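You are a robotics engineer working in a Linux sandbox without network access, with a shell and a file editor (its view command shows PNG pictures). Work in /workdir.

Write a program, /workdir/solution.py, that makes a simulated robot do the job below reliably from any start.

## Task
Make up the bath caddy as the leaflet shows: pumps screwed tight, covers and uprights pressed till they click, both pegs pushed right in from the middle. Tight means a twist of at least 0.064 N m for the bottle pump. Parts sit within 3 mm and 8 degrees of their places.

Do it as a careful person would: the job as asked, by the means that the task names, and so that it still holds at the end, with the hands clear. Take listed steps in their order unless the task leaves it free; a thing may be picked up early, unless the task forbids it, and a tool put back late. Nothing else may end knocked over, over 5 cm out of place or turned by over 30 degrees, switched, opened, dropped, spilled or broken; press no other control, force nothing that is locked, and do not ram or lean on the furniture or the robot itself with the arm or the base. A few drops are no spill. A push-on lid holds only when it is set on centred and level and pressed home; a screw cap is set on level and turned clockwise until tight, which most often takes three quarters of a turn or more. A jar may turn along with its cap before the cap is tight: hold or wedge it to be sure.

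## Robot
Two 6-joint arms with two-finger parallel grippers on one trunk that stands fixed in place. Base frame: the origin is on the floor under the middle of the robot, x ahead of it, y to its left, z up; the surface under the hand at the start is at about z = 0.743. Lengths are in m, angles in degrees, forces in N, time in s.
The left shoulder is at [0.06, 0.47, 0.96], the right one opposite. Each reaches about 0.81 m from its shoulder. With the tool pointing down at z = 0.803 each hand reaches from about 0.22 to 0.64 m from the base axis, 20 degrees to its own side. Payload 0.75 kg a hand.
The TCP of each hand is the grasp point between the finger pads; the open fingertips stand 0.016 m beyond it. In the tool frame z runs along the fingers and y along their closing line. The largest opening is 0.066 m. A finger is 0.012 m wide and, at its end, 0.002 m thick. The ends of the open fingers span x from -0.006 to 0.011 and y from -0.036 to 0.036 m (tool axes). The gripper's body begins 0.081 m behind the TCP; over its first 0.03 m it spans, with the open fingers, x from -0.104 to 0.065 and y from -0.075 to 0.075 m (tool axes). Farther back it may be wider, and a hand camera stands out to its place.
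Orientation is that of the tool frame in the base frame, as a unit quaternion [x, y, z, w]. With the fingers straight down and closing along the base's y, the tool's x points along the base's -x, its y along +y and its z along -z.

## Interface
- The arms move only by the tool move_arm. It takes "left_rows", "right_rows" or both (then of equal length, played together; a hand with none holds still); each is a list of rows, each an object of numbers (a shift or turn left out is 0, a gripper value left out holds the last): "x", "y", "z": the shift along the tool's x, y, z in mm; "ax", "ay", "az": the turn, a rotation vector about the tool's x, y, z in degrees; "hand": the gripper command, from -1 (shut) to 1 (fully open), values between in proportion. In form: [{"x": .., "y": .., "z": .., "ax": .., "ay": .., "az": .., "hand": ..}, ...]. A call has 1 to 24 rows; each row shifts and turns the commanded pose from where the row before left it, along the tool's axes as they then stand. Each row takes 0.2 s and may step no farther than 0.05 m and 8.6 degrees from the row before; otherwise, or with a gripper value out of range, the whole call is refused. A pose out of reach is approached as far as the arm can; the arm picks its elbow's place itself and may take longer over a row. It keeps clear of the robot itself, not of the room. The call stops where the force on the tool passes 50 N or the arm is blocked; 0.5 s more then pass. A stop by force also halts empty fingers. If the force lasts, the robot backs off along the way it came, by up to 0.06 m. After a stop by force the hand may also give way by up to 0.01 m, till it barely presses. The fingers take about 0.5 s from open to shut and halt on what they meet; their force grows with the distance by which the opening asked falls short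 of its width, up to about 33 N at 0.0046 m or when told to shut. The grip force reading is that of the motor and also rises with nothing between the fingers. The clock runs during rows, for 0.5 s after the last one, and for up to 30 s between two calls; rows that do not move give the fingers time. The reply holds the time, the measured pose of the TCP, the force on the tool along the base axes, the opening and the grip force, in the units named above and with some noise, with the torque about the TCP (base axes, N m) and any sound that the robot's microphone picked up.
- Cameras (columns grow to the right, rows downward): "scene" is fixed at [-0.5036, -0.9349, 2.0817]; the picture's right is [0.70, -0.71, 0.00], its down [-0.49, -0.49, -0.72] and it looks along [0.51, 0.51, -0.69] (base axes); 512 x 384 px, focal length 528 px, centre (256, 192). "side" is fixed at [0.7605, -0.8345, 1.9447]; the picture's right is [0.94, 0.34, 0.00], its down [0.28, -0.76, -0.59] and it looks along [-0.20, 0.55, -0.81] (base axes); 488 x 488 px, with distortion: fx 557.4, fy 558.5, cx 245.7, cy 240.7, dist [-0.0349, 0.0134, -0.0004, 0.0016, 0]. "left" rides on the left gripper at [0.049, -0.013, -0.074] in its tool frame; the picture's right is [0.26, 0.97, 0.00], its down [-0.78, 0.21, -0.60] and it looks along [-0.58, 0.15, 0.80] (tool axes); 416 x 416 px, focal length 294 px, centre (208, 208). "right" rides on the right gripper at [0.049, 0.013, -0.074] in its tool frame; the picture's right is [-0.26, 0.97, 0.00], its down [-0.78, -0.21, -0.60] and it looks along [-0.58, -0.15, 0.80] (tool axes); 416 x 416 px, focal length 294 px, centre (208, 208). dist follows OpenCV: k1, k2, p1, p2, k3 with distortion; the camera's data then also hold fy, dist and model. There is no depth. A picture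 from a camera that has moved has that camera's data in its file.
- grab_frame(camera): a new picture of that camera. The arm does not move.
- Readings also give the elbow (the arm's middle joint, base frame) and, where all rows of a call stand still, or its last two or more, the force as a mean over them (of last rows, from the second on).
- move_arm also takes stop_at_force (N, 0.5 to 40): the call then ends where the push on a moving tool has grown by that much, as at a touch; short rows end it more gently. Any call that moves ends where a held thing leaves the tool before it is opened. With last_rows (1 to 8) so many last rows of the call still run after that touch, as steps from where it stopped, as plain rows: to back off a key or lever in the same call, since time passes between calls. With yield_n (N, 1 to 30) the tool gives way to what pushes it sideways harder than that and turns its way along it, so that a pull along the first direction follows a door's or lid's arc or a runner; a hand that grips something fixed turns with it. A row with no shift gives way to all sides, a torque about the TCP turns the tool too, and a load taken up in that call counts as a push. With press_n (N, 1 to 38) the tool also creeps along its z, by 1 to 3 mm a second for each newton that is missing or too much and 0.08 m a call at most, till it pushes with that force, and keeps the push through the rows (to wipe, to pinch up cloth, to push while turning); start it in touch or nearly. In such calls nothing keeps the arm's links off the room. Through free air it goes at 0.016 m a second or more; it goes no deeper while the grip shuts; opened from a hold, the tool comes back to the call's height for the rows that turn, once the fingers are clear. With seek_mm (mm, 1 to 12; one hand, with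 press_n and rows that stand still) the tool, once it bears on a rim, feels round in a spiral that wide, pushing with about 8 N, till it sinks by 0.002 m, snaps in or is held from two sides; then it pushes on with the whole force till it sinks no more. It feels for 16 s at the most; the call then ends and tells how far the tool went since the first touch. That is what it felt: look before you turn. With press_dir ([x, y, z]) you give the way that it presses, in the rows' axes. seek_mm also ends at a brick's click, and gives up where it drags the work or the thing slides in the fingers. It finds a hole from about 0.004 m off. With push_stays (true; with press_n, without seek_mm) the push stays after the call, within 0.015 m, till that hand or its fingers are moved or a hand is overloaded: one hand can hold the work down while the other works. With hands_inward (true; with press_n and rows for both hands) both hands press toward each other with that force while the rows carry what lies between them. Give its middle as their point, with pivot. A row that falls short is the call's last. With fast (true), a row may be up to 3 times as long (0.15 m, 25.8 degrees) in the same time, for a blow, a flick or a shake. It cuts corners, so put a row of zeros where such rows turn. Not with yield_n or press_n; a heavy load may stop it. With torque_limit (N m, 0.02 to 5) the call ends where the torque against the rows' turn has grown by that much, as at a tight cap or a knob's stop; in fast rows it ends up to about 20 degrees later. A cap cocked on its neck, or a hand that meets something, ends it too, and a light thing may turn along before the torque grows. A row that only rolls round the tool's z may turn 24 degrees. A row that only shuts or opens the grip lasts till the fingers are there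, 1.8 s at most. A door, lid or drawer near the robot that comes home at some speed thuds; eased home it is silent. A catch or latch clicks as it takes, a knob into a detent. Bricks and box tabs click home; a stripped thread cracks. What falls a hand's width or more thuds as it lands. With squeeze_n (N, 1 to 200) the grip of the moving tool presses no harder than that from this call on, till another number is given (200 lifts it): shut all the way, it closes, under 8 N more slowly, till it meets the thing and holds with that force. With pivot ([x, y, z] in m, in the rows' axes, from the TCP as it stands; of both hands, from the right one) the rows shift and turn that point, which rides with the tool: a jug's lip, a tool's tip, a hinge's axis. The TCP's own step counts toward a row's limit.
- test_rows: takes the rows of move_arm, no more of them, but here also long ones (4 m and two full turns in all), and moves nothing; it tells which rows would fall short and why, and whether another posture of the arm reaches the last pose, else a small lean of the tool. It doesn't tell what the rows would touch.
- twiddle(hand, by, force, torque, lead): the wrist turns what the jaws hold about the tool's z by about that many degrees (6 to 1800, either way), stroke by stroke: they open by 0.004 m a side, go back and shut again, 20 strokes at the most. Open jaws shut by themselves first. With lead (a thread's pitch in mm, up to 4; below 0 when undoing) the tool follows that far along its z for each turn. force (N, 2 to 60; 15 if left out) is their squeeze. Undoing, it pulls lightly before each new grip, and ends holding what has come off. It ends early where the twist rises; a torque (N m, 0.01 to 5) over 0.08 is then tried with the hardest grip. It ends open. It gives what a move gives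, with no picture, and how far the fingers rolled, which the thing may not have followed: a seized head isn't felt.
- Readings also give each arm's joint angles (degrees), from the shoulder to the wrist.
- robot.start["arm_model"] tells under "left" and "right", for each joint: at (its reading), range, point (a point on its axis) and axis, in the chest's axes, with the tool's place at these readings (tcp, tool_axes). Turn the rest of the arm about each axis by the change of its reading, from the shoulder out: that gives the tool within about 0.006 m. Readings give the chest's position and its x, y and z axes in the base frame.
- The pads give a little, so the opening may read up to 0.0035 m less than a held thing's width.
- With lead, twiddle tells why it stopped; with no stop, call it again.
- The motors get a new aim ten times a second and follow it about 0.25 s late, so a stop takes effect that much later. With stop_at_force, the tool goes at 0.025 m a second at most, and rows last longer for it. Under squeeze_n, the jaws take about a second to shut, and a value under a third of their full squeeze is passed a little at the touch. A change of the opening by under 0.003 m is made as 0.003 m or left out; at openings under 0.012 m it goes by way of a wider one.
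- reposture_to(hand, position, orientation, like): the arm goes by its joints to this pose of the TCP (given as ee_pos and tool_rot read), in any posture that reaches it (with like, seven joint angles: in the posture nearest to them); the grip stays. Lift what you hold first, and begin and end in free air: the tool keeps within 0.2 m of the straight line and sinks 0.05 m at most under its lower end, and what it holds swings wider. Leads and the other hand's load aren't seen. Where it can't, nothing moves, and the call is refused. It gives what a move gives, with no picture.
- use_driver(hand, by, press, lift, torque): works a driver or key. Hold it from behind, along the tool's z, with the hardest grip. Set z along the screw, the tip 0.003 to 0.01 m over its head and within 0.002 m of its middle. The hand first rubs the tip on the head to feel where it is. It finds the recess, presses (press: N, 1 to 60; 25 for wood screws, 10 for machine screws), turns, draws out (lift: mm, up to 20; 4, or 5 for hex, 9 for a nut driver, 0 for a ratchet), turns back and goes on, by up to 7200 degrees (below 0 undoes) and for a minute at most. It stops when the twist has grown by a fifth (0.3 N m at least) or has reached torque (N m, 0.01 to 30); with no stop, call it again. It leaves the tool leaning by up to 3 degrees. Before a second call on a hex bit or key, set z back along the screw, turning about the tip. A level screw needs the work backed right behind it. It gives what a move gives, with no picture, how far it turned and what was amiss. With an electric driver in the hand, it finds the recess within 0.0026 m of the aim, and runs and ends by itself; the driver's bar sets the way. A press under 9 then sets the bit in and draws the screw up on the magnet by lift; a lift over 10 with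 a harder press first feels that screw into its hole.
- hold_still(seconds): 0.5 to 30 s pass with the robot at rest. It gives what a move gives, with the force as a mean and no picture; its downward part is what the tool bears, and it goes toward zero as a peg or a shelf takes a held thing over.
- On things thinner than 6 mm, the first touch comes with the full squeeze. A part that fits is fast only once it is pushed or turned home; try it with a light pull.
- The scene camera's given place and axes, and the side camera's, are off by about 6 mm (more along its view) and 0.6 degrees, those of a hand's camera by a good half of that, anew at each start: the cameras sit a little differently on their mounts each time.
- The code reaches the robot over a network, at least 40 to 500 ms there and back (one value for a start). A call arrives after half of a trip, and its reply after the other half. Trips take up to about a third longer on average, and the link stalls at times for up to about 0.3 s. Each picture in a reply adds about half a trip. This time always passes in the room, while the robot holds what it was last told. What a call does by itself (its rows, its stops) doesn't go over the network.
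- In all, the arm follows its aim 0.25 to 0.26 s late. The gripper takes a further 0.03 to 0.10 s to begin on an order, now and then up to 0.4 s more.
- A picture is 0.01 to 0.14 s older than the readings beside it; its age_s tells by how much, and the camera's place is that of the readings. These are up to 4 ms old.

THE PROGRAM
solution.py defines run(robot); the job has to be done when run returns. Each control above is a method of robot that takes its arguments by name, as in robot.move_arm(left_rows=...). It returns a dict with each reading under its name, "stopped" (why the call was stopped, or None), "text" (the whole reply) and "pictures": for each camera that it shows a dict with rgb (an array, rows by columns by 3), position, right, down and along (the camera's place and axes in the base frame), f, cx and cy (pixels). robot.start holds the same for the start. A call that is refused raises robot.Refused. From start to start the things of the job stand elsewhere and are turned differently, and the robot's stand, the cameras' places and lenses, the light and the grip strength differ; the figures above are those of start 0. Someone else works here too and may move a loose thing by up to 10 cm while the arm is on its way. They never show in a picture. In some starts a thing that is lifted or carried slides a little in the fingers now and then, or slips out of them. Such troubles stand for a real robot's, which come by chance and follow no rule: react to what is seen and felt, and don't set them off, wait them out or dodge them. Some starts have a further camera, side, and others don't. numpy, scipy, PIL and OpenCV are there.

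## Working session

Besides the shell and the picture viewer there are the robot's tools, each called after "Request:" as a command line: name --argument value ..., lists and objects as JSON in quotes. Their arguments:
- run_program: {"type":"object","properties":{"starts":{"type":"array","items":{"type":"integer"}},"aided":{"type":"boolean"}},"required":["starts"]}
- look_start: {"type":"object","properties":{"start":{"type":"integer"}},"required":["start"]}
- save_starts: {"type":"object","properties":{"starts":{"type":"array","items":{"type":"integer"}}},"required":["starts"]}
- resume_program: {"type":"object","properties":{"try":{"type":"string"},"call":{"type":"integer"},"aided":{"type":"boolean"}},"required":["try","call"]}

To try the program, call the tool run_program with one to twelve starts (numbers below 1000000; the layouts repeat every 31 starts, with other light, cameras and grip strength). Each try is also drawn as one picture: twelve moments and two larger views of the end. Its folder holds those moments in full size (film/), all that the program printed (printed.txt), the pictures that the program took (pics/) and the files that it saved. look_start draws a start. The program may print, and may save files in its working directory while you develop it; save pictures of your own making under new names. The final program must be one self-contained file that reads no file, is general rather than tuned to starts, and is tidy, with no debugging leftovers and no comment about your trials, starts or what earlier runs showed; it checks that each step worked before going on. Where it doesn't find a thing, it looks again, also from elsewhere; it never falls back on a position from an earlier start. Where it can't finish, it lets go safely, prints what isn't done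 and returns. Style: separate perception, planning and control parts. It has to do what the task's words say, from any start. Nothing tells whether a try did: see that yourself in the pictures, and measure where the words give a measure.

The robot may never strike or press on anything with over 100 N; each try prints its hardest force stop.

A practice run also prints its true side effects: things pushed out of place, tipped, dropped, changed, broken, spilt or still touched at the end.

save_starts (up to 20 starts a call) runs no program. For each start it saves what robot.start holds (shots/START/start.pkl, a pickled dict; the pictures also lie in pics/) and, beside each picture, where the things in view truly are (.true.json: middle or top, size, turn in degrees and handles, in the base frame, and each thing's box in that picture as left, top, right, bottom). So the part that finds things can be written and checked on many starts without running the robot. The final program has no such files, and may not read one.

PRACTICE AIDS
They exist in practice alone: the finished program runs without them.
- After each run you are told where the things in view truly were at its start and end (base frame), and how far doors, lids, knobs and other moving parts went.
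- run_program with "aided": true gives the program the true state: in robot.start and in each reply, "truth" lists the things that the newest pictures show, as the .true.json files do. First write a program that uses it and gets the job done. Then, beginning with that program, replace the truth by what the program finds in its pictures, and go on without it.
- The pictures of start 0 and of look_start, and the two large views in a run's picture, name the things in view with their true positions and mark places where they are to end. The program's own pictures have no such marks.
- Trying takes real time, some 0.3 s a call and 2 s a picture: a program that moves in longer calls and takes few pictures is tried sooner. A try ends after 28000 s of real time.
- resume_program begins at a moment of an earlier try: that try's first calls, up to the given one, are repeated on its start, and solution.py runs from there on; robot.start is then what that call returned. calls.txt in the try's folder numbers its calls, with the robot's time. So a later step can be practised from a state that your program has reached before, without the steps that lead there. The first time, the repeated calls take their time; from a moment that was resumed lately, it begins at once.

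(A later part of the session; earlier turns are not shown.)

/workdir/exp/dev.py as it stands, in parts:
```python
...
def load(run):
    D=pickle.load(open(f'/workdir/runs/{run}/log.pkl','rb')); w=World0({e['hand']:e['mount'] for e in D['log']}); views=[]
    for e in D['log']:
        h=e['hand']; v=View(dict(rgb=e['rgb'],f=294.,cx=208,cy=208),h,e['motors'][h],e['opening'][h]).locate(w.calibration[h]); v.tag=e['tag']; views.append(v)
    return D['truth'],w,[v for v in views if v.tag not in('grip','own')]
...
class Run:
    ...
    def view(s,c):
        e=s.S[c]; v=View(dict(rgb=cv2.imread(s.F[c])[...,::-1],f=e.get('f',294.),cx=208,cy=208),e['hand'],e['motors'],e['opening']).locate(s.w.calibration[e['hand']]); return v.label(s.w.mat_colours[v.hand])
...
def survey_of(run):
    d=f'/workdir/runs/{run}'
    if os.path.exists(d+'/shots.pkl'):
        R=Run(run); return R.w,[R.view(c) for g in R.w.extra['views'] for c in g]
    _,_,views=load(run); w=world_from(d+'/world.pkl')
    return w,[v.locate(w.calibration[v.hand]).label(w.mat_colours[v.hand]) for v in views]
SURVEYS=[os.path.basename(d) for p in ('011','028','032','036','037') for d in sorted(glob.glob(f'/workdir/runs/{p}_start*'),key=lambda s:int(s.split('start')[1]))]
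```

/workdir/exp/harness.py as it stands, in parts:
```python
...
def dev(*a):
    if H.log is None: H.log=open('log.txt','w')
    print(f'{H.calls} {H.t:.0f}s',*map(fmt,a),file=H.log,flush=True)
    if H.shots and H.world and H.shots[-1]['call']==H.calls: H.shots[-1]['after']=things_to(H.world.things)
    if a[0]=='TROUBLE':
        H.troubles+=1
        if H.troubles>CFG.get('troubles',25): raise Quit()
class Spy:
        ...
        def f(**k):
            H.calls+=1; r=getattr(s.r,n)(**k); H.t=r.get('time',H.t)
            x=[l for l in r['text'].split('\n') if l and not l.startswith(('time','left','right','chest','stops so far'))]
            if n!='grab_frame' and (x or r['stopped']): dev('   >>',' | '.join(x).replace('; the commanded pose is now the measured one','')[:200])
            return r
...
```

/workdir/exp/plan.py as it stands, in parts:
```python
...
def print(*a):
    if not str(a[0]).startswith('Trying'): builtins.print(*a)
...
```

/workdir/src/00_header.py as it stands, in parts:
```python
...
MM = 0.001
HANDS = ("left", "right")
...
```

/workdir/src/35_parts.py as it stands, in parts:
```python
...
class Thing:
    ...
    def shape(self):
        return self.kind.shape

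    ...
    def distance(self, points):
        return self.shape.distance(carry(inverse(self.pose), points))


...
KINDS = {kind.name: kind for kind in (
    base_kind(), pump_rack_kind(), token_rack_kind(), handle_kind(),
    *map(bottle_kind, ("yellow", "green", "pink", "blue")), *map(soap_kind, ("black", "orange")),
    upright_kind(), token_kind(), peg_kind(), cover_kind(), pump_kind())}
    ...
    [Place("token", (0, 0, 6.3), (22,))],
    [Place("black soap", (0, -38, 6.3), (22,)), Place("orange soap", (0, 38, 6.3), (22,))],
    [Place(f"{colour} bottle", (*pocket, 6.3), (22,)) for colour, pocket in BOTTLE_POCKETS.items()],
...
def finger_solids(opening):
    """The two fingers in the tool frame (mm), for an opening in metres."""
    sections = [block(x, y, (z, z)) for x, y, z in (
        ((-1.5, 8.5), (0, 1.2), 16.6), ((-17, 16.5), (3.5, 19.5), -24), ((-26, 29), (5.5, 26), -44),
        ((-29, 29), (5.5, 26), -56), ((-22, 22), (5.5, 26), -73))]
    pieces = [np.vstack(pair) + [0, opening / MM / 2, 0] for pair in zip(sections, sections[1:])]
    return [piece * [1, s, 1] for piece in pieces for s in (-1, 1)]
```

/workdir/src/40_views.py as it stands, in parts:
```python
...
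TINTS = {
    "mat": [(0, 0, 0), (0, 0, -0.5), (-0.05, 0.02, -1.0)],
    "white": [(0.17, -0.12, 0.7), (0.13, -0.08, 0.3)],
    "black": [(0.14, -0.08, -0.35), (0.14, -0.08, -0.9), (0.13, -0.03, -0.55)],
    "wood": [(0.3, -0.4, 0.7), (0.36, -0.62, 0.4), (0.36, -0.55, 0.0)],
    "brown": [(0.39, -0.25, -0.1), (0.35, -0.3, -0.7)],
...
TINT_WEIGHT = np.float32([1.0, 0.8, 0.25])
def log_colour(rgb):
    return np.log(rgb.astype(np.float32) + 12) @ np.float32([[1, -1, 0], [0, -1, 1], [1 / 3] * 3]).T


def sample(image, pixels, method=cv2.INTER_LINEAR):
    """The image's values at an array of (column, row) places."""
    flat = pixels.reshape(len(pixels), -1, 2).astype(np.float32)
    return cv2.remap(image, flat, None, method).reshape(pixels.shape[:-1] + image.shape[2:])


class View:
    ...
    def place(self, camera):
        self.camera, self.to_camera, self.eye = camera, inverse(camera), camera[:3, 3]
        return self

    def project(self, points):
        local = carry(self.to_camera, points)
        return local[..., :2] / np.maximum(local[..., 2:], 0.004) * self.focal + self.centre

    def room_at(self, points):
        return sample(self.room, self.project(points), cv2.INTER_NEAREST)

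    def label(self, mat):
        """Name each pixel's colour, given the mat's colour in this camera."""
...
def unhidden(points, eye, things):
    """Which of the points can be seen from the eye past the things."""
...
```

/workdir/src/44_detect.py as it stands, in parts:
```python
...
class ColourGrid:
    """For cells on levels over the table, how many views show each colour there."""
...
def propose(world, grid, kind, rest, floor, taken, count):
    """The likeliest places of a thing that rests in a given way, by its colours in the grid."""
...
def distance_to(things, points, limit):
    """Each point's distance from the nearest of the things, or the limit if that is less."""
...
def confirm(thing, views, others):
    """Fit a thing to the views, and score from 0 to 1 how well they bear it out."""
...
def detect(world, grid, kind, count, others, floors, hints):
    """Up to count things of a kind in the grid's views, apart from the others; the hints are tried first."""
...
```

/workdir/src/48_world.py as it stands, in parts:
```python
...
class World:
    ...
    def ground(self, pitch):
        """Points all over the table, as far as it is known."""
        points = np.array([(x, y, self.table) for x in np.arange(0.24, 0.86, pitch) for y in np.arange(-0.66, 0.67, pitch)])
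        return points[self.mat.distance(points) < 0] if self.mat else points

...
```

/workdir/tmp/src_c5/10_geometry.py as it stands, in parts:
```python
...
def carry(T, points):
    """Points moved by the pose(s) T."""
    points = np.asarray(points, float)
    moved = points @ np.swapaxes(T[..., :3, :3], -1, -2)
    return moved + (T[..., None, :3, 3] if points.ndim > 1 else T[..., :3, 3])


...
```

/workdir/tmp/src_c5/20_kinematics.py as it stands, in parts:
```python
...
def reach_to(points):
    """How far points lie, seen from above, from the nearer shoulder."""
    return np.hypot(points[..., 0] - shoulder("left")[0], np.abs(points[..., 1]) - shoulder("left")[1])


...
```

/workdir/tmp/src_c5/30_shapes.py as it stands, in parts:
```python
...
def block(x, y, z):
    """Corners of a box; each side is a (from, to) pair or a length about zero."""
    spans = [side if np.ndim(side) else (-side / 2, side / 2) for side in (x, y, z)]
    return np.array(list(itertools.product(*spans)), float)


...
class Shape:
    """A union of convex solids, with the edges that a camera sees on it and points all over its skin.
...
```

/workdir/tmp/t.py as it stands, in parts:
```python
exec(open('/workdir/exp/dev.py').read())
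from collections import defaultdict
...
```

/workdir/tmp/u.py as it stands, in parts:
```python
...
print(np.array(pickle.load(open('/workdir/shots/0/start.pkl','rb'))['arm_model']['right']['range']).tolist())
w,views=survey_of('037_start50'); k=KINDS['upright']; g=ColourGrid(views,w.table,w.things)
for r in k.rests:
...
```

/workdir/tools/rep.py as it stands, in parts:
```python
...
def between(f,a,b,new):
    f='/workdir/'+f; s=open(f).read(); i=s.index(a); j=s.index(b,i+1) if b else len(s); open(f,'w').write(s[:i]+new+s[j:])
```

View /workdir/tmp/m.png

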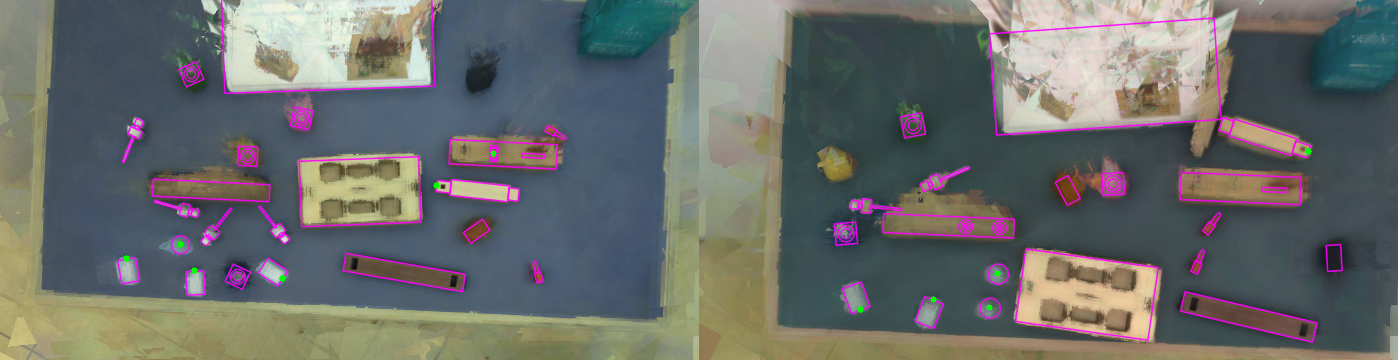

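```bash
cd /workdir && export OMP_NUM_THREADS=1; cat > exp/px.py <<'E'
# gather labelled pixels of the surveys -> tmp/px_<run>.pkl
exec(open('/workdir/exp/dev.py').read())
rng=np.random.default_rng(0)
for r in (SURVEYS[int(sys.argv[1])::2] if sys.argv[1] in '01' else sys.argv[1:]):
    w,views=survey_of(r); out=[]
    things=[t for t in w.things if t.kind.name=='leaflet' or t.score>.5]
    if r=='037_start30':
        k=KINDS['black soap']; t=Thing(k,None,k.rests[0]); grid=ColourGrid(views,w.table,[]); t=propose(w,grid,k,k.rests[0],0.,w.things,3)[0][1]; confirm(t,views,w.things); things.append(t)
    if r=='037_start50':
        k=replace(KINDS['yellow bottle'],colours=('yellow','wood','orange')); grid=ColourGrid(views,w.table,w.fixtures); t=detect(w,grid,k,1,w.things,(0.,),[])[0]; print(t.middle,t.score); things.append(t)
    G=w.ground(.008); G=G[(distance_to(things,G,.02)>.004)&(w.mat.distance(G)<-.03)&(reach_to(G)<.74)]
    near=distance_to(things,G,.03)<.025
    G=G[near|(rng.random(len(G))<.25)]
    for v in views:
        L=log_colour(v.image); e=dict(hand=v.hand,px={})
        fm=np.zeros(v.room.shape,np.uint8); cam=v.camera; v.place(w.calibration[v.hand].mount)
        for c in finger_solids(v.opening): cv2.fillConvexPoly(fm,cv2.convexHull(v.project(c*MM).round().astype(np.int32)),1)
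        v.place(cam); fm=cv2.erode(fm,np.ones((25,25)))>0
        e['finger']=v.image[fm][::20]
        tint=L-np.float32(w.mat_colours[v.hand]); on=(np.abs(tint[...,:2]).max(-1)<.04)&(v.room>0)
        e['gain']=np.clip(np.percentile(tint[on,2],60),-.35,.35) if on.mean()>.05 else 0
        P=G[v.room_at(G)>1]; P=P[rng.permutation(len(P))[:900]]; P=P[unhidden(P,v.eye,things)]
        for d in ([.004,0,0],[-.004,0,0],[0,.004,0],[0,-.004,0]): P=P[unhidden(P+d,v.eye,things)]
        if len(P): e['px']['mat']=sample(v.image,v.project(P),cv2.INTER_NEAREST)
        for t in things:
            if t.kind.name=='leaflet': continue
            P=carry(t.pose,t.shape.core); P=P[v.room_at(P)>1]; P=P[unhidden(P,v.eye,[o for o in things if o is not t])]
            if len(P): e['px'][t.kind.name]=np.vstack([e['px'].get(t.kind.name,np.zeros((0,3),np.uint8)),sample(v.image,v.project(P),cv2.INTER_NEAREST)])
        out.append(e)
    pickle.dump((w.mat_colours,out),open(f'/workdir/tmp/px_{r}.pkl','wb'))
E
python exp/px.py 0 & python exp/px.py 1; wait
cat > tmp/a.py <<'E'
exec(open('/workdir/exp/dev.py').read())
R={}
for r in SURVEYS:
    mc,out=pickle.load(open(f'/workdir/tmp/px_{r}.pkl','rb'))
    for h in HANDS:
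        E=[e for e in out if e['hand']==h]; d=R[r,h]={}
        d['finger']=np.median(log_colour(np.vstack([e['finger'] for e in E])),0); d['matc']=mc[h]
        for k in ['mat',*KINDS]:
            P=[log_colour(e['px'][k])-[0,0,e['gain']] for e in E if k in e['px']]
            if sum(map(len,P))>150: d[k]=np.median(np.vstack(P),0)
for k in ['finger','mat',*KINDS]:
    D=[d for d in R.values() if k in d]; s='%-14s%3d'%(k,len(D))
    for ref in (None,'matc','finger','base'):
        X=np.array([d[k]-(d[ref] if ref else 0) for d in D]); s+=f' | {X.mean(0) if ref in (None,"finger") else ""} {X.std(0)*100}'
    print(s)
E
python tmp/a.py
```

```text
[0.59 0.42 0.79] 0.729440509281626
finger         70 | [-0.06  0.02  3.82] [ 4.61  4.73 12.4 ] |  [ 3.61  6.22 14.9 ] | [0. 0. 0.] [0. 0. 0.] |  [ 3.74  5.2  12.47]
mat            70 | [-0.17  0.12  4.51] [ 5.37  8.61 13.45] |  [0.25 0.2  1.08] | [-0.11  0.1   0.69] [ 3.64  6.24 15.33] |  [ 4.93  8.21 11.  ]
base           70 | [ 0.12 -0.31  5.17] [ 5.72  7.27 10.19] |  [ 4.97  8.19 10.78] | [ 0.18 -0.33  1.35] [ 3.74  5.2  12.47] |  [0. 0. 0.]
pump rack      69 | [ 0.19 -0.36  4.84] [ 6.56 14.06 14.71] |  [ 5.8  15.39 16.31] | [ 0.25 -0.38  1.02] [ 5.21 13.91 13.69] |  [ 6.4  13.99 11.3 ]
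token rack     70 | [ 0.22 -0.39  4.88] [ 6.89 15.48 14.89] |  [ 6.34 16.69 14.14] | [ 0.27 -0.41  1.07] [ 5.63 15.38 16.29] |  [ 6.8  15.29 10.28]
handle         70 | [ 0.2  -0.16  4.42] [ 5.9   6.   11.52] |  [ 4.9   7.16 11.76] | [ 0.26 -0.18  0.61] [ 3.39  4.43 14.7 ] |  [4.55 6.79 8.87]
yellow bottle  60 | [ 0.17 -0.9   4.69] [ 6.82 21.08 15.39] |  [ 4.78 19.67 15.69] | [ 0.23 -0.91  0.88] [ 4.98 19.71 13.65] |  [ 5.59 19.02 11.86]
green bottle   63 | [-0.35 -0.47  4.41] [ 7.83 10.01 13.6 ] |  [ 6.27 11.55 14.34] | [-0.3  -0.49  0.6 ] [ 6.46  8.5  11.94] |  [ 8.15  7.76 11.59]
pink bottle    65 | [0.42 0.12 4.88] [ 7.92  7.9  11.07] |  [ 6.53  6.54 13.67] | [0.48 0.09 1.08] [ 5.34  6.25 11.34] |  [5.36 8.34 9.32]
blue bottle    62 | [-0.24  0.39  4.28] [10.87  8.91 12.52] |  [10.39 10.99 14.01] | [-0.18  0.37  0.47] [ 9.47  8.95 11.59] |  [10.05 10.74 11.48]
black soap     64 | [-0.04  0.03  3.88] [ 4.69  4.84 15.89] |  [ 3.73  6.29 17.38] | [0.01 0.02 0.07] [ 1.45  2.32 14.7 ] |  [ 3.75  5.56 16.32]
orange soap    66 | [ 0.44 -0.75  4.59] [ 6.83 24.22 17.44] |  [ 5.95 25.22 17.24] | [ 0.49 -0.77  0.77] [ 5.16 24.03 14.65] |  [ 5.84 22.46 17.85]
upright        70 | [ 0.11 -0.3   5.13] [ 5.65  6.84 10.99] |  [ 4.58  8.11 10.12] | [ 0.17 -0.32  1.32] [ 3.16  4.72 12.45] |  [4.03 6.27 9.17]
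token          56 | [ 0.41 -0.42  4.51] [ 7.92 12.19 11.5 ] |  [ 7.02 13.41 15.62] | [ 0.46 -0.44  0.69] [ 5.37 11.34  7.7 ] |  [ 6.56 12.44 12.34]
peg            70 | [ 0.72 -0.19  4.28] [10.72 13.78 22.05] |  [ 9.78 14.9  22.99] | [ 0.78 -0.21  0.47] [ 9.07 13.38 21.43] |  [ 9.98 13.63 22.56]
cover          70 | [-0.05  0.01  5.12] [ 4.96  4.96 14.43] |  [ 3.28  6.   14.34] | [ 0.01 -0.01  1.31] [ 1.31  1.58 13.34] |  [ 3.66  5.25 13.62]
pump           70 | [ 0.01 -0.05  5.15] [ 4.64  5.12 14.96] |  [ 3.29  6.41 15.69] | [ 0.06 -0.07  1.34] [ 1.42  1.69 14.46] |  [ 3.64  4.87 13.13]
```

```bash
cd /workdir && export OMP_NUM_THREADS=2; cat > exp/lvq.py <<'E'
exec(open('/workdir/exp/dev.py').read())
from scipy.optimize import minimize
from scipy.cluster.vq import kmeans2
rng=np.random.default_rng(0)
OWN={'mat':['mat'],'base':['wood'],'upright':['wood'],'pump rack':['wood','brown','orange'],'token rack':['wood','brown','orange'],'handle':['brown'],'black soap':['black'],'orange soap':['orange'],'token':['orange','brown','red','yellow'],'peg':['red'],'cover':['white'],'pump':['white'],**{f'{c} bottle':[c] for c in('yellow','green','pink','blue')}}
WT={'mat':8,'base':.3,'pump rack':.3,'token rack':.3,'token':.5}
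X=[];M=[];K=[];G=[];OLD=[]
for r in SURVEYS:
    mc,out=pickle.load(open(f'/workdir/tmp/px_{r}.pkl','rb'))
    for h in HANDS:
        E=[e for e in out if e['hand']==h]; f=np.median(log_colour(np.vstack([e['finger'] for e in E])),0); ref=np.r_[f[:2],mc[h][2]]
        for k in OWN:
            P=[log_colour(e['px'][k])-[0,0,e['gain']] for e in E if k in e['px']]
            if sum(map(len,P))>400:
                P=np.vstack(P); P=P[rng.permutation(len(P))[:1500 if k=='mat' else 200]]; X.append(P-ref); OLD.append(P-mc[h]); M.append(np.tile(mc[h]-ref,(len(P),1))); K+=[k]*len(P); G+=[r[9:]+h[0]]*len(P)
X,M,OLD=map(np.vstack,(X,M,OLD)); K=np.array(K); G=np.array(G)
N={'mat':3,'white':3,'black':2,'wood':3,'brown':2,'orange':3,'red':2,'yellow':3,'green':2,'pink':1,'blue':3}
own=np.array([l for l in N for _ in range(N[l])])
A=np.array([np.isin(own,OWN[k]) for k in OWN])[[list(OWN).index(k) for k in K]]
W=np.zeros(len(K))
for k in OWN: W[K==k]=WT.get(k,1)/np.sum(K==k)
ismat=own=='mat'
C0=np.vstack([kmeans2(((X-M) if l=='mat' else X)[np.isin(K,[k for k in OWN if OWN[k]==[l]])]*[1,.8,.4],N[l],seed=1,minit='++')[0]/[1,.8,.4] for l in N]); C0[:3]=[(0,0,0),(0,0,-.4),(0,0,-.8)]
def dist(C,w): D=X[:,None]-C-M[:,None]*ismat[:,None]; return D,((D*w)**2).sum(-1)
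def loss(p):
    C=p[:-3].reshape(-1,3); w=p[-3:]*10; D,d=dist(C,w); S=np.exp(-(d-d.min(1,keepdims=True))); S/=S.sum(1,keepdims=True); q=(S*A).sum(1)
    L=-(W*np.log(q+.03)).sum()+.5*((C-C0)**2).sum(); g=(W/(q+.03))[:,None]*S*(A-q[:,None])   # dL/dd
    gD=g[...,None]*2*D
    return L,np.r_[(-(gD.sum(0))*w**2+(C-C0)).ravel(),(gD*D).sum((0,1))*w*10]
res=minimize(loss,np.r_[C0.ravel(),1.2,.9,.3],jac=True,method='L-BFGS-B',options=dict(maxiter=200)); C=res.x[:-3].reshape(-1,3).round(2); w=(res.x[-3:]/res.x[-3]).round(2)
print(res.fun,res.x[-3:],w)
for l in N: print(f'    "{l}": {[tuple(c) for c in C[own==l].tolist()]},')
new=own[dist(C,w)[1].argmin(1)]
oc=np.array([t for l in TINTS for t in TINTS[l]]); oo=np.array([l for l in TINTS for t in TINTS[l]]); old=oo[(((OLD[:,None]-oc)*TINT_WEIGHT)**2).sum(-1).argmin(1)]
for k in OWN:
    s='%-14s'%k
    for lab in (old,new):
        sh=np.array([(np.isin(lab[(K==k)&(G==g)],OWN[k]).mean(),np.mean(lab[(K==k)&(G==g)]=='mat')) for g in np.unique(G[K==k])]); s+=f' own {np.percentile(sh[:,0],[0,10,50])} mat {sh[:,1].max():.2f} |'
    print(s,[(str(a),round(b/np.sum(K==k),2)) for a,b in Counter(new[K==k]).most_common(4) if a not in OWN[k]][:2])
E
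time python exp/lvq.py
```

```text
4.615248397296729 [1.62 1.65 0.31] [1.   1.02 0.19]
    "mat": [(-0.04, -0.0, -0.04), (-0.01, -0.01, -0.35), (-0.03, 0.0, -0.8)],
    "white": [(0.02, 0.01, 0.44), (0.08, -0.12, -0.29), (0.1, -0.14, 0.73)],
    "black": [(0.07, 0.0, -0.47), (0.01, 0.03, -0.97)],
    "wood": [(0.1, -0.27, 0.19), (0.1, -0.42, -0.46), (0.13, -0.24, 0.66)],
    "brown": [(0.19, -0.16, -0.14), (0.15, -0.09, -0.98)],
    "orange": [(0.55, -0.49, -0.28), (0.47, -0.96, -0.01), (0.5, -0.5, 0.28)],
    "red": [(0.89, -0.39, -0.66), (0.68, -0.41, -0.1)],
    "yellow": [(0.27, -0.98, -0.0), (0.07, -0.18, 0.42), (0.14, -1.76, -0.19)],
    "green": [(-0.31, -0.48, -0.35), (-0.01, -0.15, 0.36)],
    "pink": [(0.17, -0.01, 0.36)],
    "blue": [(-0.34, 0.55, -0.66), (-0.17, 0.35, -0.26), (0.08, 0.04, 0.31)],
mat            own [0.96 0.97 0.99] mat 1.00 | own [0.96 0.98 0.99] mat 1.00 | [('black', np.float64(0.0)), ('white', np.float64(0.0))]
base           own [0.51 0.67 0.95] mat 0.00 | own [0.59 0.84 0.97] mat 0.00 | [('brown', np.float64(0.03)), ('yellow', np.float64(0.02))]
upright        own [0.67 0.81 0.98] mat 0.01 | own [0.8  0.93 0.99] mat 0.01 | [('brown', np.float64(0.01)), ('white', np.float64(0.01))]
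pump rack      own [0.8  0.97 0.99] mat 0.00 | own [0.56 0.93 0.98] mat 0.00 | [('yellow', np.float64(0.03))]
token rack     own [0.68 0.94 0.99] mat 0.01 | own [0.42 0.89 0.98] mat 0.01 | [('yellow', np.float64(0.05))]
handle         own [0.57 0.79 0.94] mat 0.04 | own [0.63 0.86 0.94] mat 0.04 | [('black', np.float64(0.03)), ('pink', np.float64(0.02))]
black soap     own [0.44 0.91 0.97] mat 0.52 | own [0.77 0.89 0.96] mat 0.15 | [('white', np.float64(0.03)), ('mat', np.float64(0.02))]
orange soap    own [0.1  0.68 0.95] mat 0.00 | own [0.09 0.88 0.98] mat 0.00 | [('yellow', np.float64(0.03)), ('wood', np.float64(0.01))]
token          own [0.14 0.7  1.  ] mat 0.00 | own [0.97 0.98 1.  ] mat 0.00 | [('wood', np.float64(0.0))]
peg            own [0.52 0.74 0.94] mat 0.00 | own [0.66 0.9  0.97] mat 0.00 | [('brown', np.float64(0.03)), ('pink', np.float64(0.02))]
cover          own [0.69 0.84 0.96] mat 0.29 | own [0.79 0.9  0.97] mat 0.21 | [('mat', np.float64(0.03)), ('green', np.float64(0.0))]
pump           own [0.17 0.69 0.88] mat 0.09 | own [0.65 0.71 0.85] mat 0.01 | [('yellow', np.float64(0.05)), ('black', np.float64(0.05))]
yellow bottle  own [0.08 0.4  0.55] mat 0.00 | own [0.28 0.49 0.63] mat 0.00 | [('white', np.float64(0.17)), ('wood', np.float64(0.14))]
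green bottle   own [0.49 0.55 0.64] mat 0.09 | own [0.63 0.72 0.78] mat 0.04 | [('white', np.float64(0.17)), ('yellow', np.float64(0.03))]
pink bottle    own [0.38 0.52 0.64] mat 0.01 | own [0.48 0.64 0.78] mat 0.01 | [('white', np.float64(0.16)), ('red', np.float64(0.03))]
blue bottle    own [0.47 0.51 0.58] mat 0.17 | own [0.53 0.58 0.66] mat 0.12 | [('white', np.float64(0.24)), ('mat', np.float64(0.04))]
real	2m4.794s
user	1m57.163s
sys	0m20.920s
```

```bash
cd /workdir && export OMP_NUM_THREADS=2; python - <<'E'
s=open('exp/lvq.py').read()
s=s.replace("P=np.vstack(P); P=P[rng","P=np.vstack(P); P=P[np.linalg.norm((P-ref)[:,:2]-[.04,-.06],axis=1)>.2] if 'bottle' in k else P; P=P[rng")
s=s.replace("'yellow':3,'green':2,'pink':1,'blue':3","'yellow':3,'green':1,'pink':1,'blue':2").replace("1500 if","800 if").replace("else 200]]","else 130]]").replace("+.5*((C-C0)","+1.5*((C-C0)").replace("w**2+(C-C0)","w**2+3*(C-C0)").replace("maxiter=200","maxiter=120")
s=s.replace("round(b/np.sum(K==k),2))","round(float(b/np.sum(K==k)),2))").replace("print(s,[","g=np.unique(G[K==k])[sh[:,0].argmin()]; print(s,g,Counter(new[(K==k)&(G==g)].tolist()).most_common(2),[")
open('exp/lvq.py','w').write(s)
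E
time python exp/lvq.py
```

```text
1.935655877640599 [1.98 1.71 0.3 ] [1.   0.86 0.15]
    "mat": [(-0.03, 0.01, -0.02), (0.01, -0.02, -0.38), (-0.01, -0.0, -0.8)],
    "white": [(0.05, -0.03, 0.73), (0.06, -0.1, -0.29), (0.01, -0.01, 0.37)],
    "black": [(0.04, -0.01, -0.42), (-0.01, 0.03, -0.97)],
    "wood": [(0.17, -0.49, 0.21), (0.15, -0.33, -0.38), (0.18, -0.3, 0.64)],
    "brown": [(0.26, -0.18, -0.16), (0.17, -0.08, -0.97)],
    "orange": [(0.47, -0.51, -0.29), (0.49, -1.08, -0.03), (0.43, -0.49, 0.27)],
    "red": [(0.69, -0.27, -0.08), (0.87, -0.26, -0.65)],
    "yellow": [(0.22, -1.68, -0.21), (0.3, -1.1, -0.03), (0.15, -0.51, 0.22)],
    "green": [(-0.2, -0.39, -0.31)],
    "pink": [(0.39, 0.07, 0.21)],
    "blue": [(-0.13, 0.35, -0.23), (-0.34, 0.55, -0.67)],
mat            own [0.95 0.97 0.99] mat 1.00 | own [0.95 0.98 0.99] mat 1.00 | 11r [('mat', 761), ('white', 20)] [('black', 0.0), ('white', 0.0)]
base           own [0.5  0.65 0.95] mat 0.00 | own [0.55 0.83 0.98] mat 0.00 | 4l [('wood', 72), ('yellow', 57)] [('brown', 0.02), ('orange', 0.01)]
upright        own [0.65 0.79 0.98] mat 0.00 | own [0.85 0.93 0.99] mat 0.01 | 9r [('wood', 111), ('yellow', 19)] [('brown', 0.01), ('white', 0.01)]
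pump rack      own [0.82 0.97 0.99] mat 0.00 | own [0.1  0.53 0.99] mat 0.00 | 2l [('yellow', 116), ('wood', 11)] [('yellow', 0.11)]
token rack     own [0.75 0.96 0.99] mat 0.01 | own [0.06 0.74 0.99] mat 0.02 | 5r [('yellow', 121), ('wood', 6)] [('yellow', 0.09)]
handle         own [0.55 0.82 0.94] mat 0.05 | own [0.58 0.92 0.95] mat 0.05 | 11r [('brown', 75), ('wood', 34)] [('black', 0.02), ('white', 0.01)]
black soap     own [0.42 0.89 0.97] mat 0.54 | own [0.8  0.9  0.95] mat 0.14 | 4r [('black', 104), ('mat', 18)] [('white', 0.03), ('mat', 0.01)]
orange soap    own [0.09 0.72 0.95] mat 0.00 | own [0.11 0.88 0.98] mat 0.00 | 4l [('yellow', 116), ('orange', 14)] [('yellow', 0.03), ('wood', 0.01)]
token          own [0.14 0.71 0.99] mat 0.00 | own [0.98 0.99 1.  ] mat 0.00 | 0r [('orange', 124), ('brown', 4)] [('wood', 0.0)]
peg            own [0.44 0.76 0.94] mat 0.00 | own [0.66 0.85 0.97] mat 0.00 | 29l [('red', 86), ('pink', 36)] [('pink', 0.05), ('brown', 0.0)]
cover          own [0.7  0.82 0.96] mat 0.30 | own [0.82 0.9  0.98] mat 0.17 | 25l [('white', 107), ('mat', 21)] [('mat', 0.04), ('black', 0.0)]
pump           own [0.15 0.67 0.88] mat 0.05 | own [0.75 0.88 0.93] mat 0.02 | 16r [('white', 98), ('black', 28)] [('black', 0.04), ('brown', 0.01)]
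yellow bottle  own [0.17 0.56 0.78] mat 0.00 | own [0.54 0.71 0.88] mat 0.00 | 13r [('yellow', 70), ('orange', 32)] [('wood', 0.13), ('orange', 0.02)]
green bottle   own [0.8  0.85 0.94] mat 0.12 | own [0.95 0.96 0.99] mat 0.02 | 11r [('green', 124), ('white', 4)] [('white', 0.01), ('mat', 0.0)]
pink bottle    own [0.57 0.77 0.88] mat 0.01 | own [0.82 0.9  0.98] mat 0.01 | 5r [('pink', 106), ('red', 18)] [('red', 0.02), ('brown', 0.01)]
blue bottle    own [0.75 0.8  0.9 ] mat 0.23 | own [0.87 0.88 0.95] mat 0.12 | 2l [('blue', 113), ('wood', 9)] [('mat', 0.05), ('white', 0.01)]
real	0m53.137s
user	0m57.385s
sys	0m5.165s
```

```bash
cd /workdir && export OMP_NUM_THREADS=1; cat > tmp/a.py <<'E'
exec(open('/workdir/exp/dev.py').read())
for r in ['037_start30','037_start49','036_start24','032_start18']:
    R=Run(r); calls=list(R.S)
    for h in HANDS:
        A=[];B=[];M=[]
        for c in [c for c in calls if R.S[c]['hand']==h][::2]:
            v=R.view(c); A.append(np.median(log_colour(v.image[v.room==0]),0)); B.append(log_colour(v.image[cv2.erode(np.uint8(v.room==0),np.ones((25,25)))>0].mean(0)))
            if np.mean(v.labels==1)>.1: M.append(np.r_[np.median(log_colour(v.image[v.labels==1]),0),B[-1]])
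        A,B,M=np.array(A),np.array(B),np.array(M); print(r,h,len(A),np.median(A,0),A.std(0)*100,np.median(B,0),B.std(0)*100,np.abs(B-np.median(B,0)).max(0)*100,'mat',M[:,:3].std(0)*100,(M[:,:3]-M[:,3:]).std(0)*100)
E
python tmp/a.py
```

```text
037_start30 left 93 [-0.09 -0.03  3.81] [ 1.49  1.9  12.28] [-0.08 -0.03  3.86] [ 1.67  2.72 10.92] [ 4.63  7.02 29.6 ] mat [0.53 2.04 8.69] [ 1.62  2.92 11.  ]
037_start30 right 90 [-0.16  0.05  3.84] [ 1.61  2.61 13.13] [-0.15  0.05  3.91] [ 2.7   3.83 11.75] [ 9.79 13.3  34.54] mat [ 0.51  1.05 11.16] [ 2.55  3.64 12.44]
037_start49 left 112 [-0.04  0.08  3.82] [ 1.82  2.2  12.04] [-0.04  0.08  3.85] [ 2.09  2.93 11.1 ] [ 5.23  8.51 32.94] mat [1.41 0.94 8.49] [ 2.07  2.8  13.  ]
037_start49 right 72 [-0.03  0.04  3.87] [ 1.49  1.85 12.86] [-0.04  0.04  3.88] [ 2.05  2.32 12.24] [ 6.46  7.31 28.69] mat [0.9  0.35 9.94] [ 1.77  2.21 12.87]
036_start24 left 65 [-0.13  0.05  3.9 ] [ 1.87  2.54 15.74] [-0.11  0.05  3.97] [ 2.26  3.02 13.18] [ 5.9   8.12 35.22] mat [ 1.17  0.71 13.28] [ 2.19  2.89 12.57]
036_start24 right 48 [-0.08  0.15  4.11] [ 1.99  2.36 16.65] [-0.07  0.14  4.14] [ 2.69  3.09 11.51] [ 8.87  8.9  25.31] mat [ 1.42  0.49 10.39] [ 2.8   3.29 10.32]
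032_start18 left 73 [-0.1   0.    3.78] [ 1.6   2.26 10.08] [-0.1   0.01  3.79] [ 2.05  2.64 10.01] [ 4.91  8.38 21.05] mat [0.95 1.19 5.06] [1.77 2.48 9.15]
032_start18 right 55 [0.   0.03 3.98] [ 1.18  2.26 12.34] [-0.01  0.03  4.02] [ 2.07  3.11 12.04] [ 6.7   6.69 38.88] mat [0.62 0.58 6.75] [ 2.16  3.28 10.  ]
```

```bash
cd /workdir && cat tools/ed; tools/ed <<'E'
between('40_views','# Tints against the mat','LABELS = ','''# Tints: log red over green and log blue over green, against grey; and log brightness, against the mat.
# The mat's own tints are against its colour.
TINTS = {
    "mat": [(-0.03, 0.01, 0), (0.01, -0.02, -0.38), (-0.01, 0, -0.8)],
    "white": [(0.05, -0.03, 0.73), (0.01, -0.01, 0.37), (0.06, -0.1, -0.29)],
    "black": [(0.04, -0.01, -0.42), (-0.01, 0.03, -0.97)],
    "wood": [(0.18, -0.3, 0.64), (0.17, -0.49, 0.21), (0.15, -0.33, -0.38)],
    "brown": [(0.26, -0.18, -0.16), (0.17, -0.08, -0.97)],
    "orange": [(0.43, -0.49, 0.27), (0.49, -1.08, -0.03), (0.47, -0.51, -0.29)],
    "red": [(0.69, -0.27, -0.08), (0.87, -0.26, -0.65)],
    "yellow": [(0.26, -1.0, 0), (0.22, -1.68, -0.21)],
    "green": [(-0.2, -0.39, -0.31)],
    "pink": [(0.39, 0.07, 0.21)],
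    "blue": [(-0.13, 0.35, -0.23), (-0.34, 0.55, -0.67)],
}
''')
rep('40_views','[1.0, 0.8, 0.25]','[1.0, 0.86, 0.15]',
'''    def label(self, mat):
        """Name each pixel's colour, given the mat's colour in this camera."""
''','''    def label(self, mat, grey):
        """Name each pixel's colour, given how the mat and a grey look in this camera."""
''',
'''        centres = np.float32([tint for tints in TINTS.values() for tint in tints]) * TINT_WEIGHT
''','''        centres = TINT_WEIGHT * np.float32([(grey - mat) * [1, 1, 0] * (name != "mat") + centre
                                            for name, tints in TINTS.items() for centre in tints])
''',
'''def mat_colour(views, table):
    """The colour of the bluish mat in one camera's pictures of the table."""''','''def reference_colours(views, table):
    """The colours of the bluish mat and of the grey fingers in one camera's pictures of the table."""''',
'''    return np.median(colours[np.abs(blueness - np.percentile(blueness, 70)) < 0.08], 0)''',
'''    mat = np.median(colours[np.abs(blueness - np.percentile(blueness, 70)) < 0.08], 0)
    return mat, np.median(np.vstack([log_colour(view.image[view.room == 0][::20]) for view in views]), 0)''')
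rep('48_world','''            self.mat_colours[hand] = mat_colour([view''','''            self.colours[hand] = reference_colours([view''','view.label(self.mat_colours[view.hand])','view.label(*self.colours[view.hand])','self.things, self.mat_colours','self.things, self.colours')
rep('70_hands','view.label(self.world.mat_colours[arm.hand]) if self.world.mat_colours else view','view.label(*self.world.colours[arm.hand]) if self.world.colours else view')
rep('35_parts','''shape, ("wood", "brown", "orange"), 180''','''shape, RACK_COLOURS, 180''','''shape, ("wood", "brown", "orange"), 360''','''shape, RACK_COLOURS, 360''',
'Shape([block(49.8, 28, (0, 59.4))]), (colour,), 180','Shape([block(49.8, 28, (0, 59.4))]), LOOKS.get(colour, (colour,)), 180',
'shape, (colour,), 90','shape, LOOKS.get(colour, (colour,)), 90','shape, ("red",), 360','shape, ("red", "pink"), 360',
'def base_kind():','''RACK_COLOURS = ("wood", "brown", "orange", "yellow")
LOOKS = {"yellow": ("yellow", "wood", "orange"), "orange": ("orange", "yellow")}     # what a colour may pass for


def base_kind():''')
E
grep -n "mat_colour" -r src exp/*.py tools | cut -c1-60
```

```text
#!/bin/bash
# usage: tools/ed <<E  python using rep()/between()  E
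cd /workdir; python3 -c "import sys; sys.path.insert(0,'/workdir/tools'); from rep import *; exec(sys.stdin.read())"
src/40_views.py:76:def mat_colour(views, table):
src/48_world.py:14:        self.things, self.mat_colours = [
src/48_world.py:106:            self.mat_colours[hand] = mat
src/48_world.py:108:            view.label(self.mat_colours[
src/70_hands.py:55:        return view.label(self.world.mat_
exp/dev.py:47:        e=s.S[c]; v=View(dict(rgb=cv2.imread(s
exp/dev.py:60:    return w,[v.locate(w.calibration[v.hand]).
exp/lab.py:8:        print(v.hand,(log_colour(sample(v.image
exp/lab.py:10:print(w.mat_colours); sheet(rows,8)
exp/px.py:20:        tint=L-np.float32(w.mat_colours[v.hand]
exp/px.py:30:    pickle.dump((w.mat_colours,out),open(f'/wor
exp/state.py:6:    pickle.dump(dict(errors={h:w.calibration[
exp/state.py:13:    w.mat=solid('mat',W['mat'][1]/MM,pose=W[Traceback (most recent call last):
  File "<string>", line 1, in <module>
    import sys; sys.path.insert(0,'/workdir/tools'); from rep import *; exec(sys.stdin.read())
                                                                        ~~~~^^^^^^^^^^^^^^^^^^
  File "<string>", line 1, in <module>
    import sys; sys.path.insert(0,'/workdir/tools'); from rep import *; exec(sys.stdin.read())
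    ...<14 lines>...
    
  File "/workdir/tools/rep.py", line 7, in between
    f='/workdir/'+f; s=open(f).read(); i=s.index(a); j=s.index(b,i+1) if b else len(s); open(f,'w').write(s[:i]+new+s[j:])
                       ~~~~^^^
FileNotFoundError: [Errno 2] No such file or directory: '/workdir/40_views'
```

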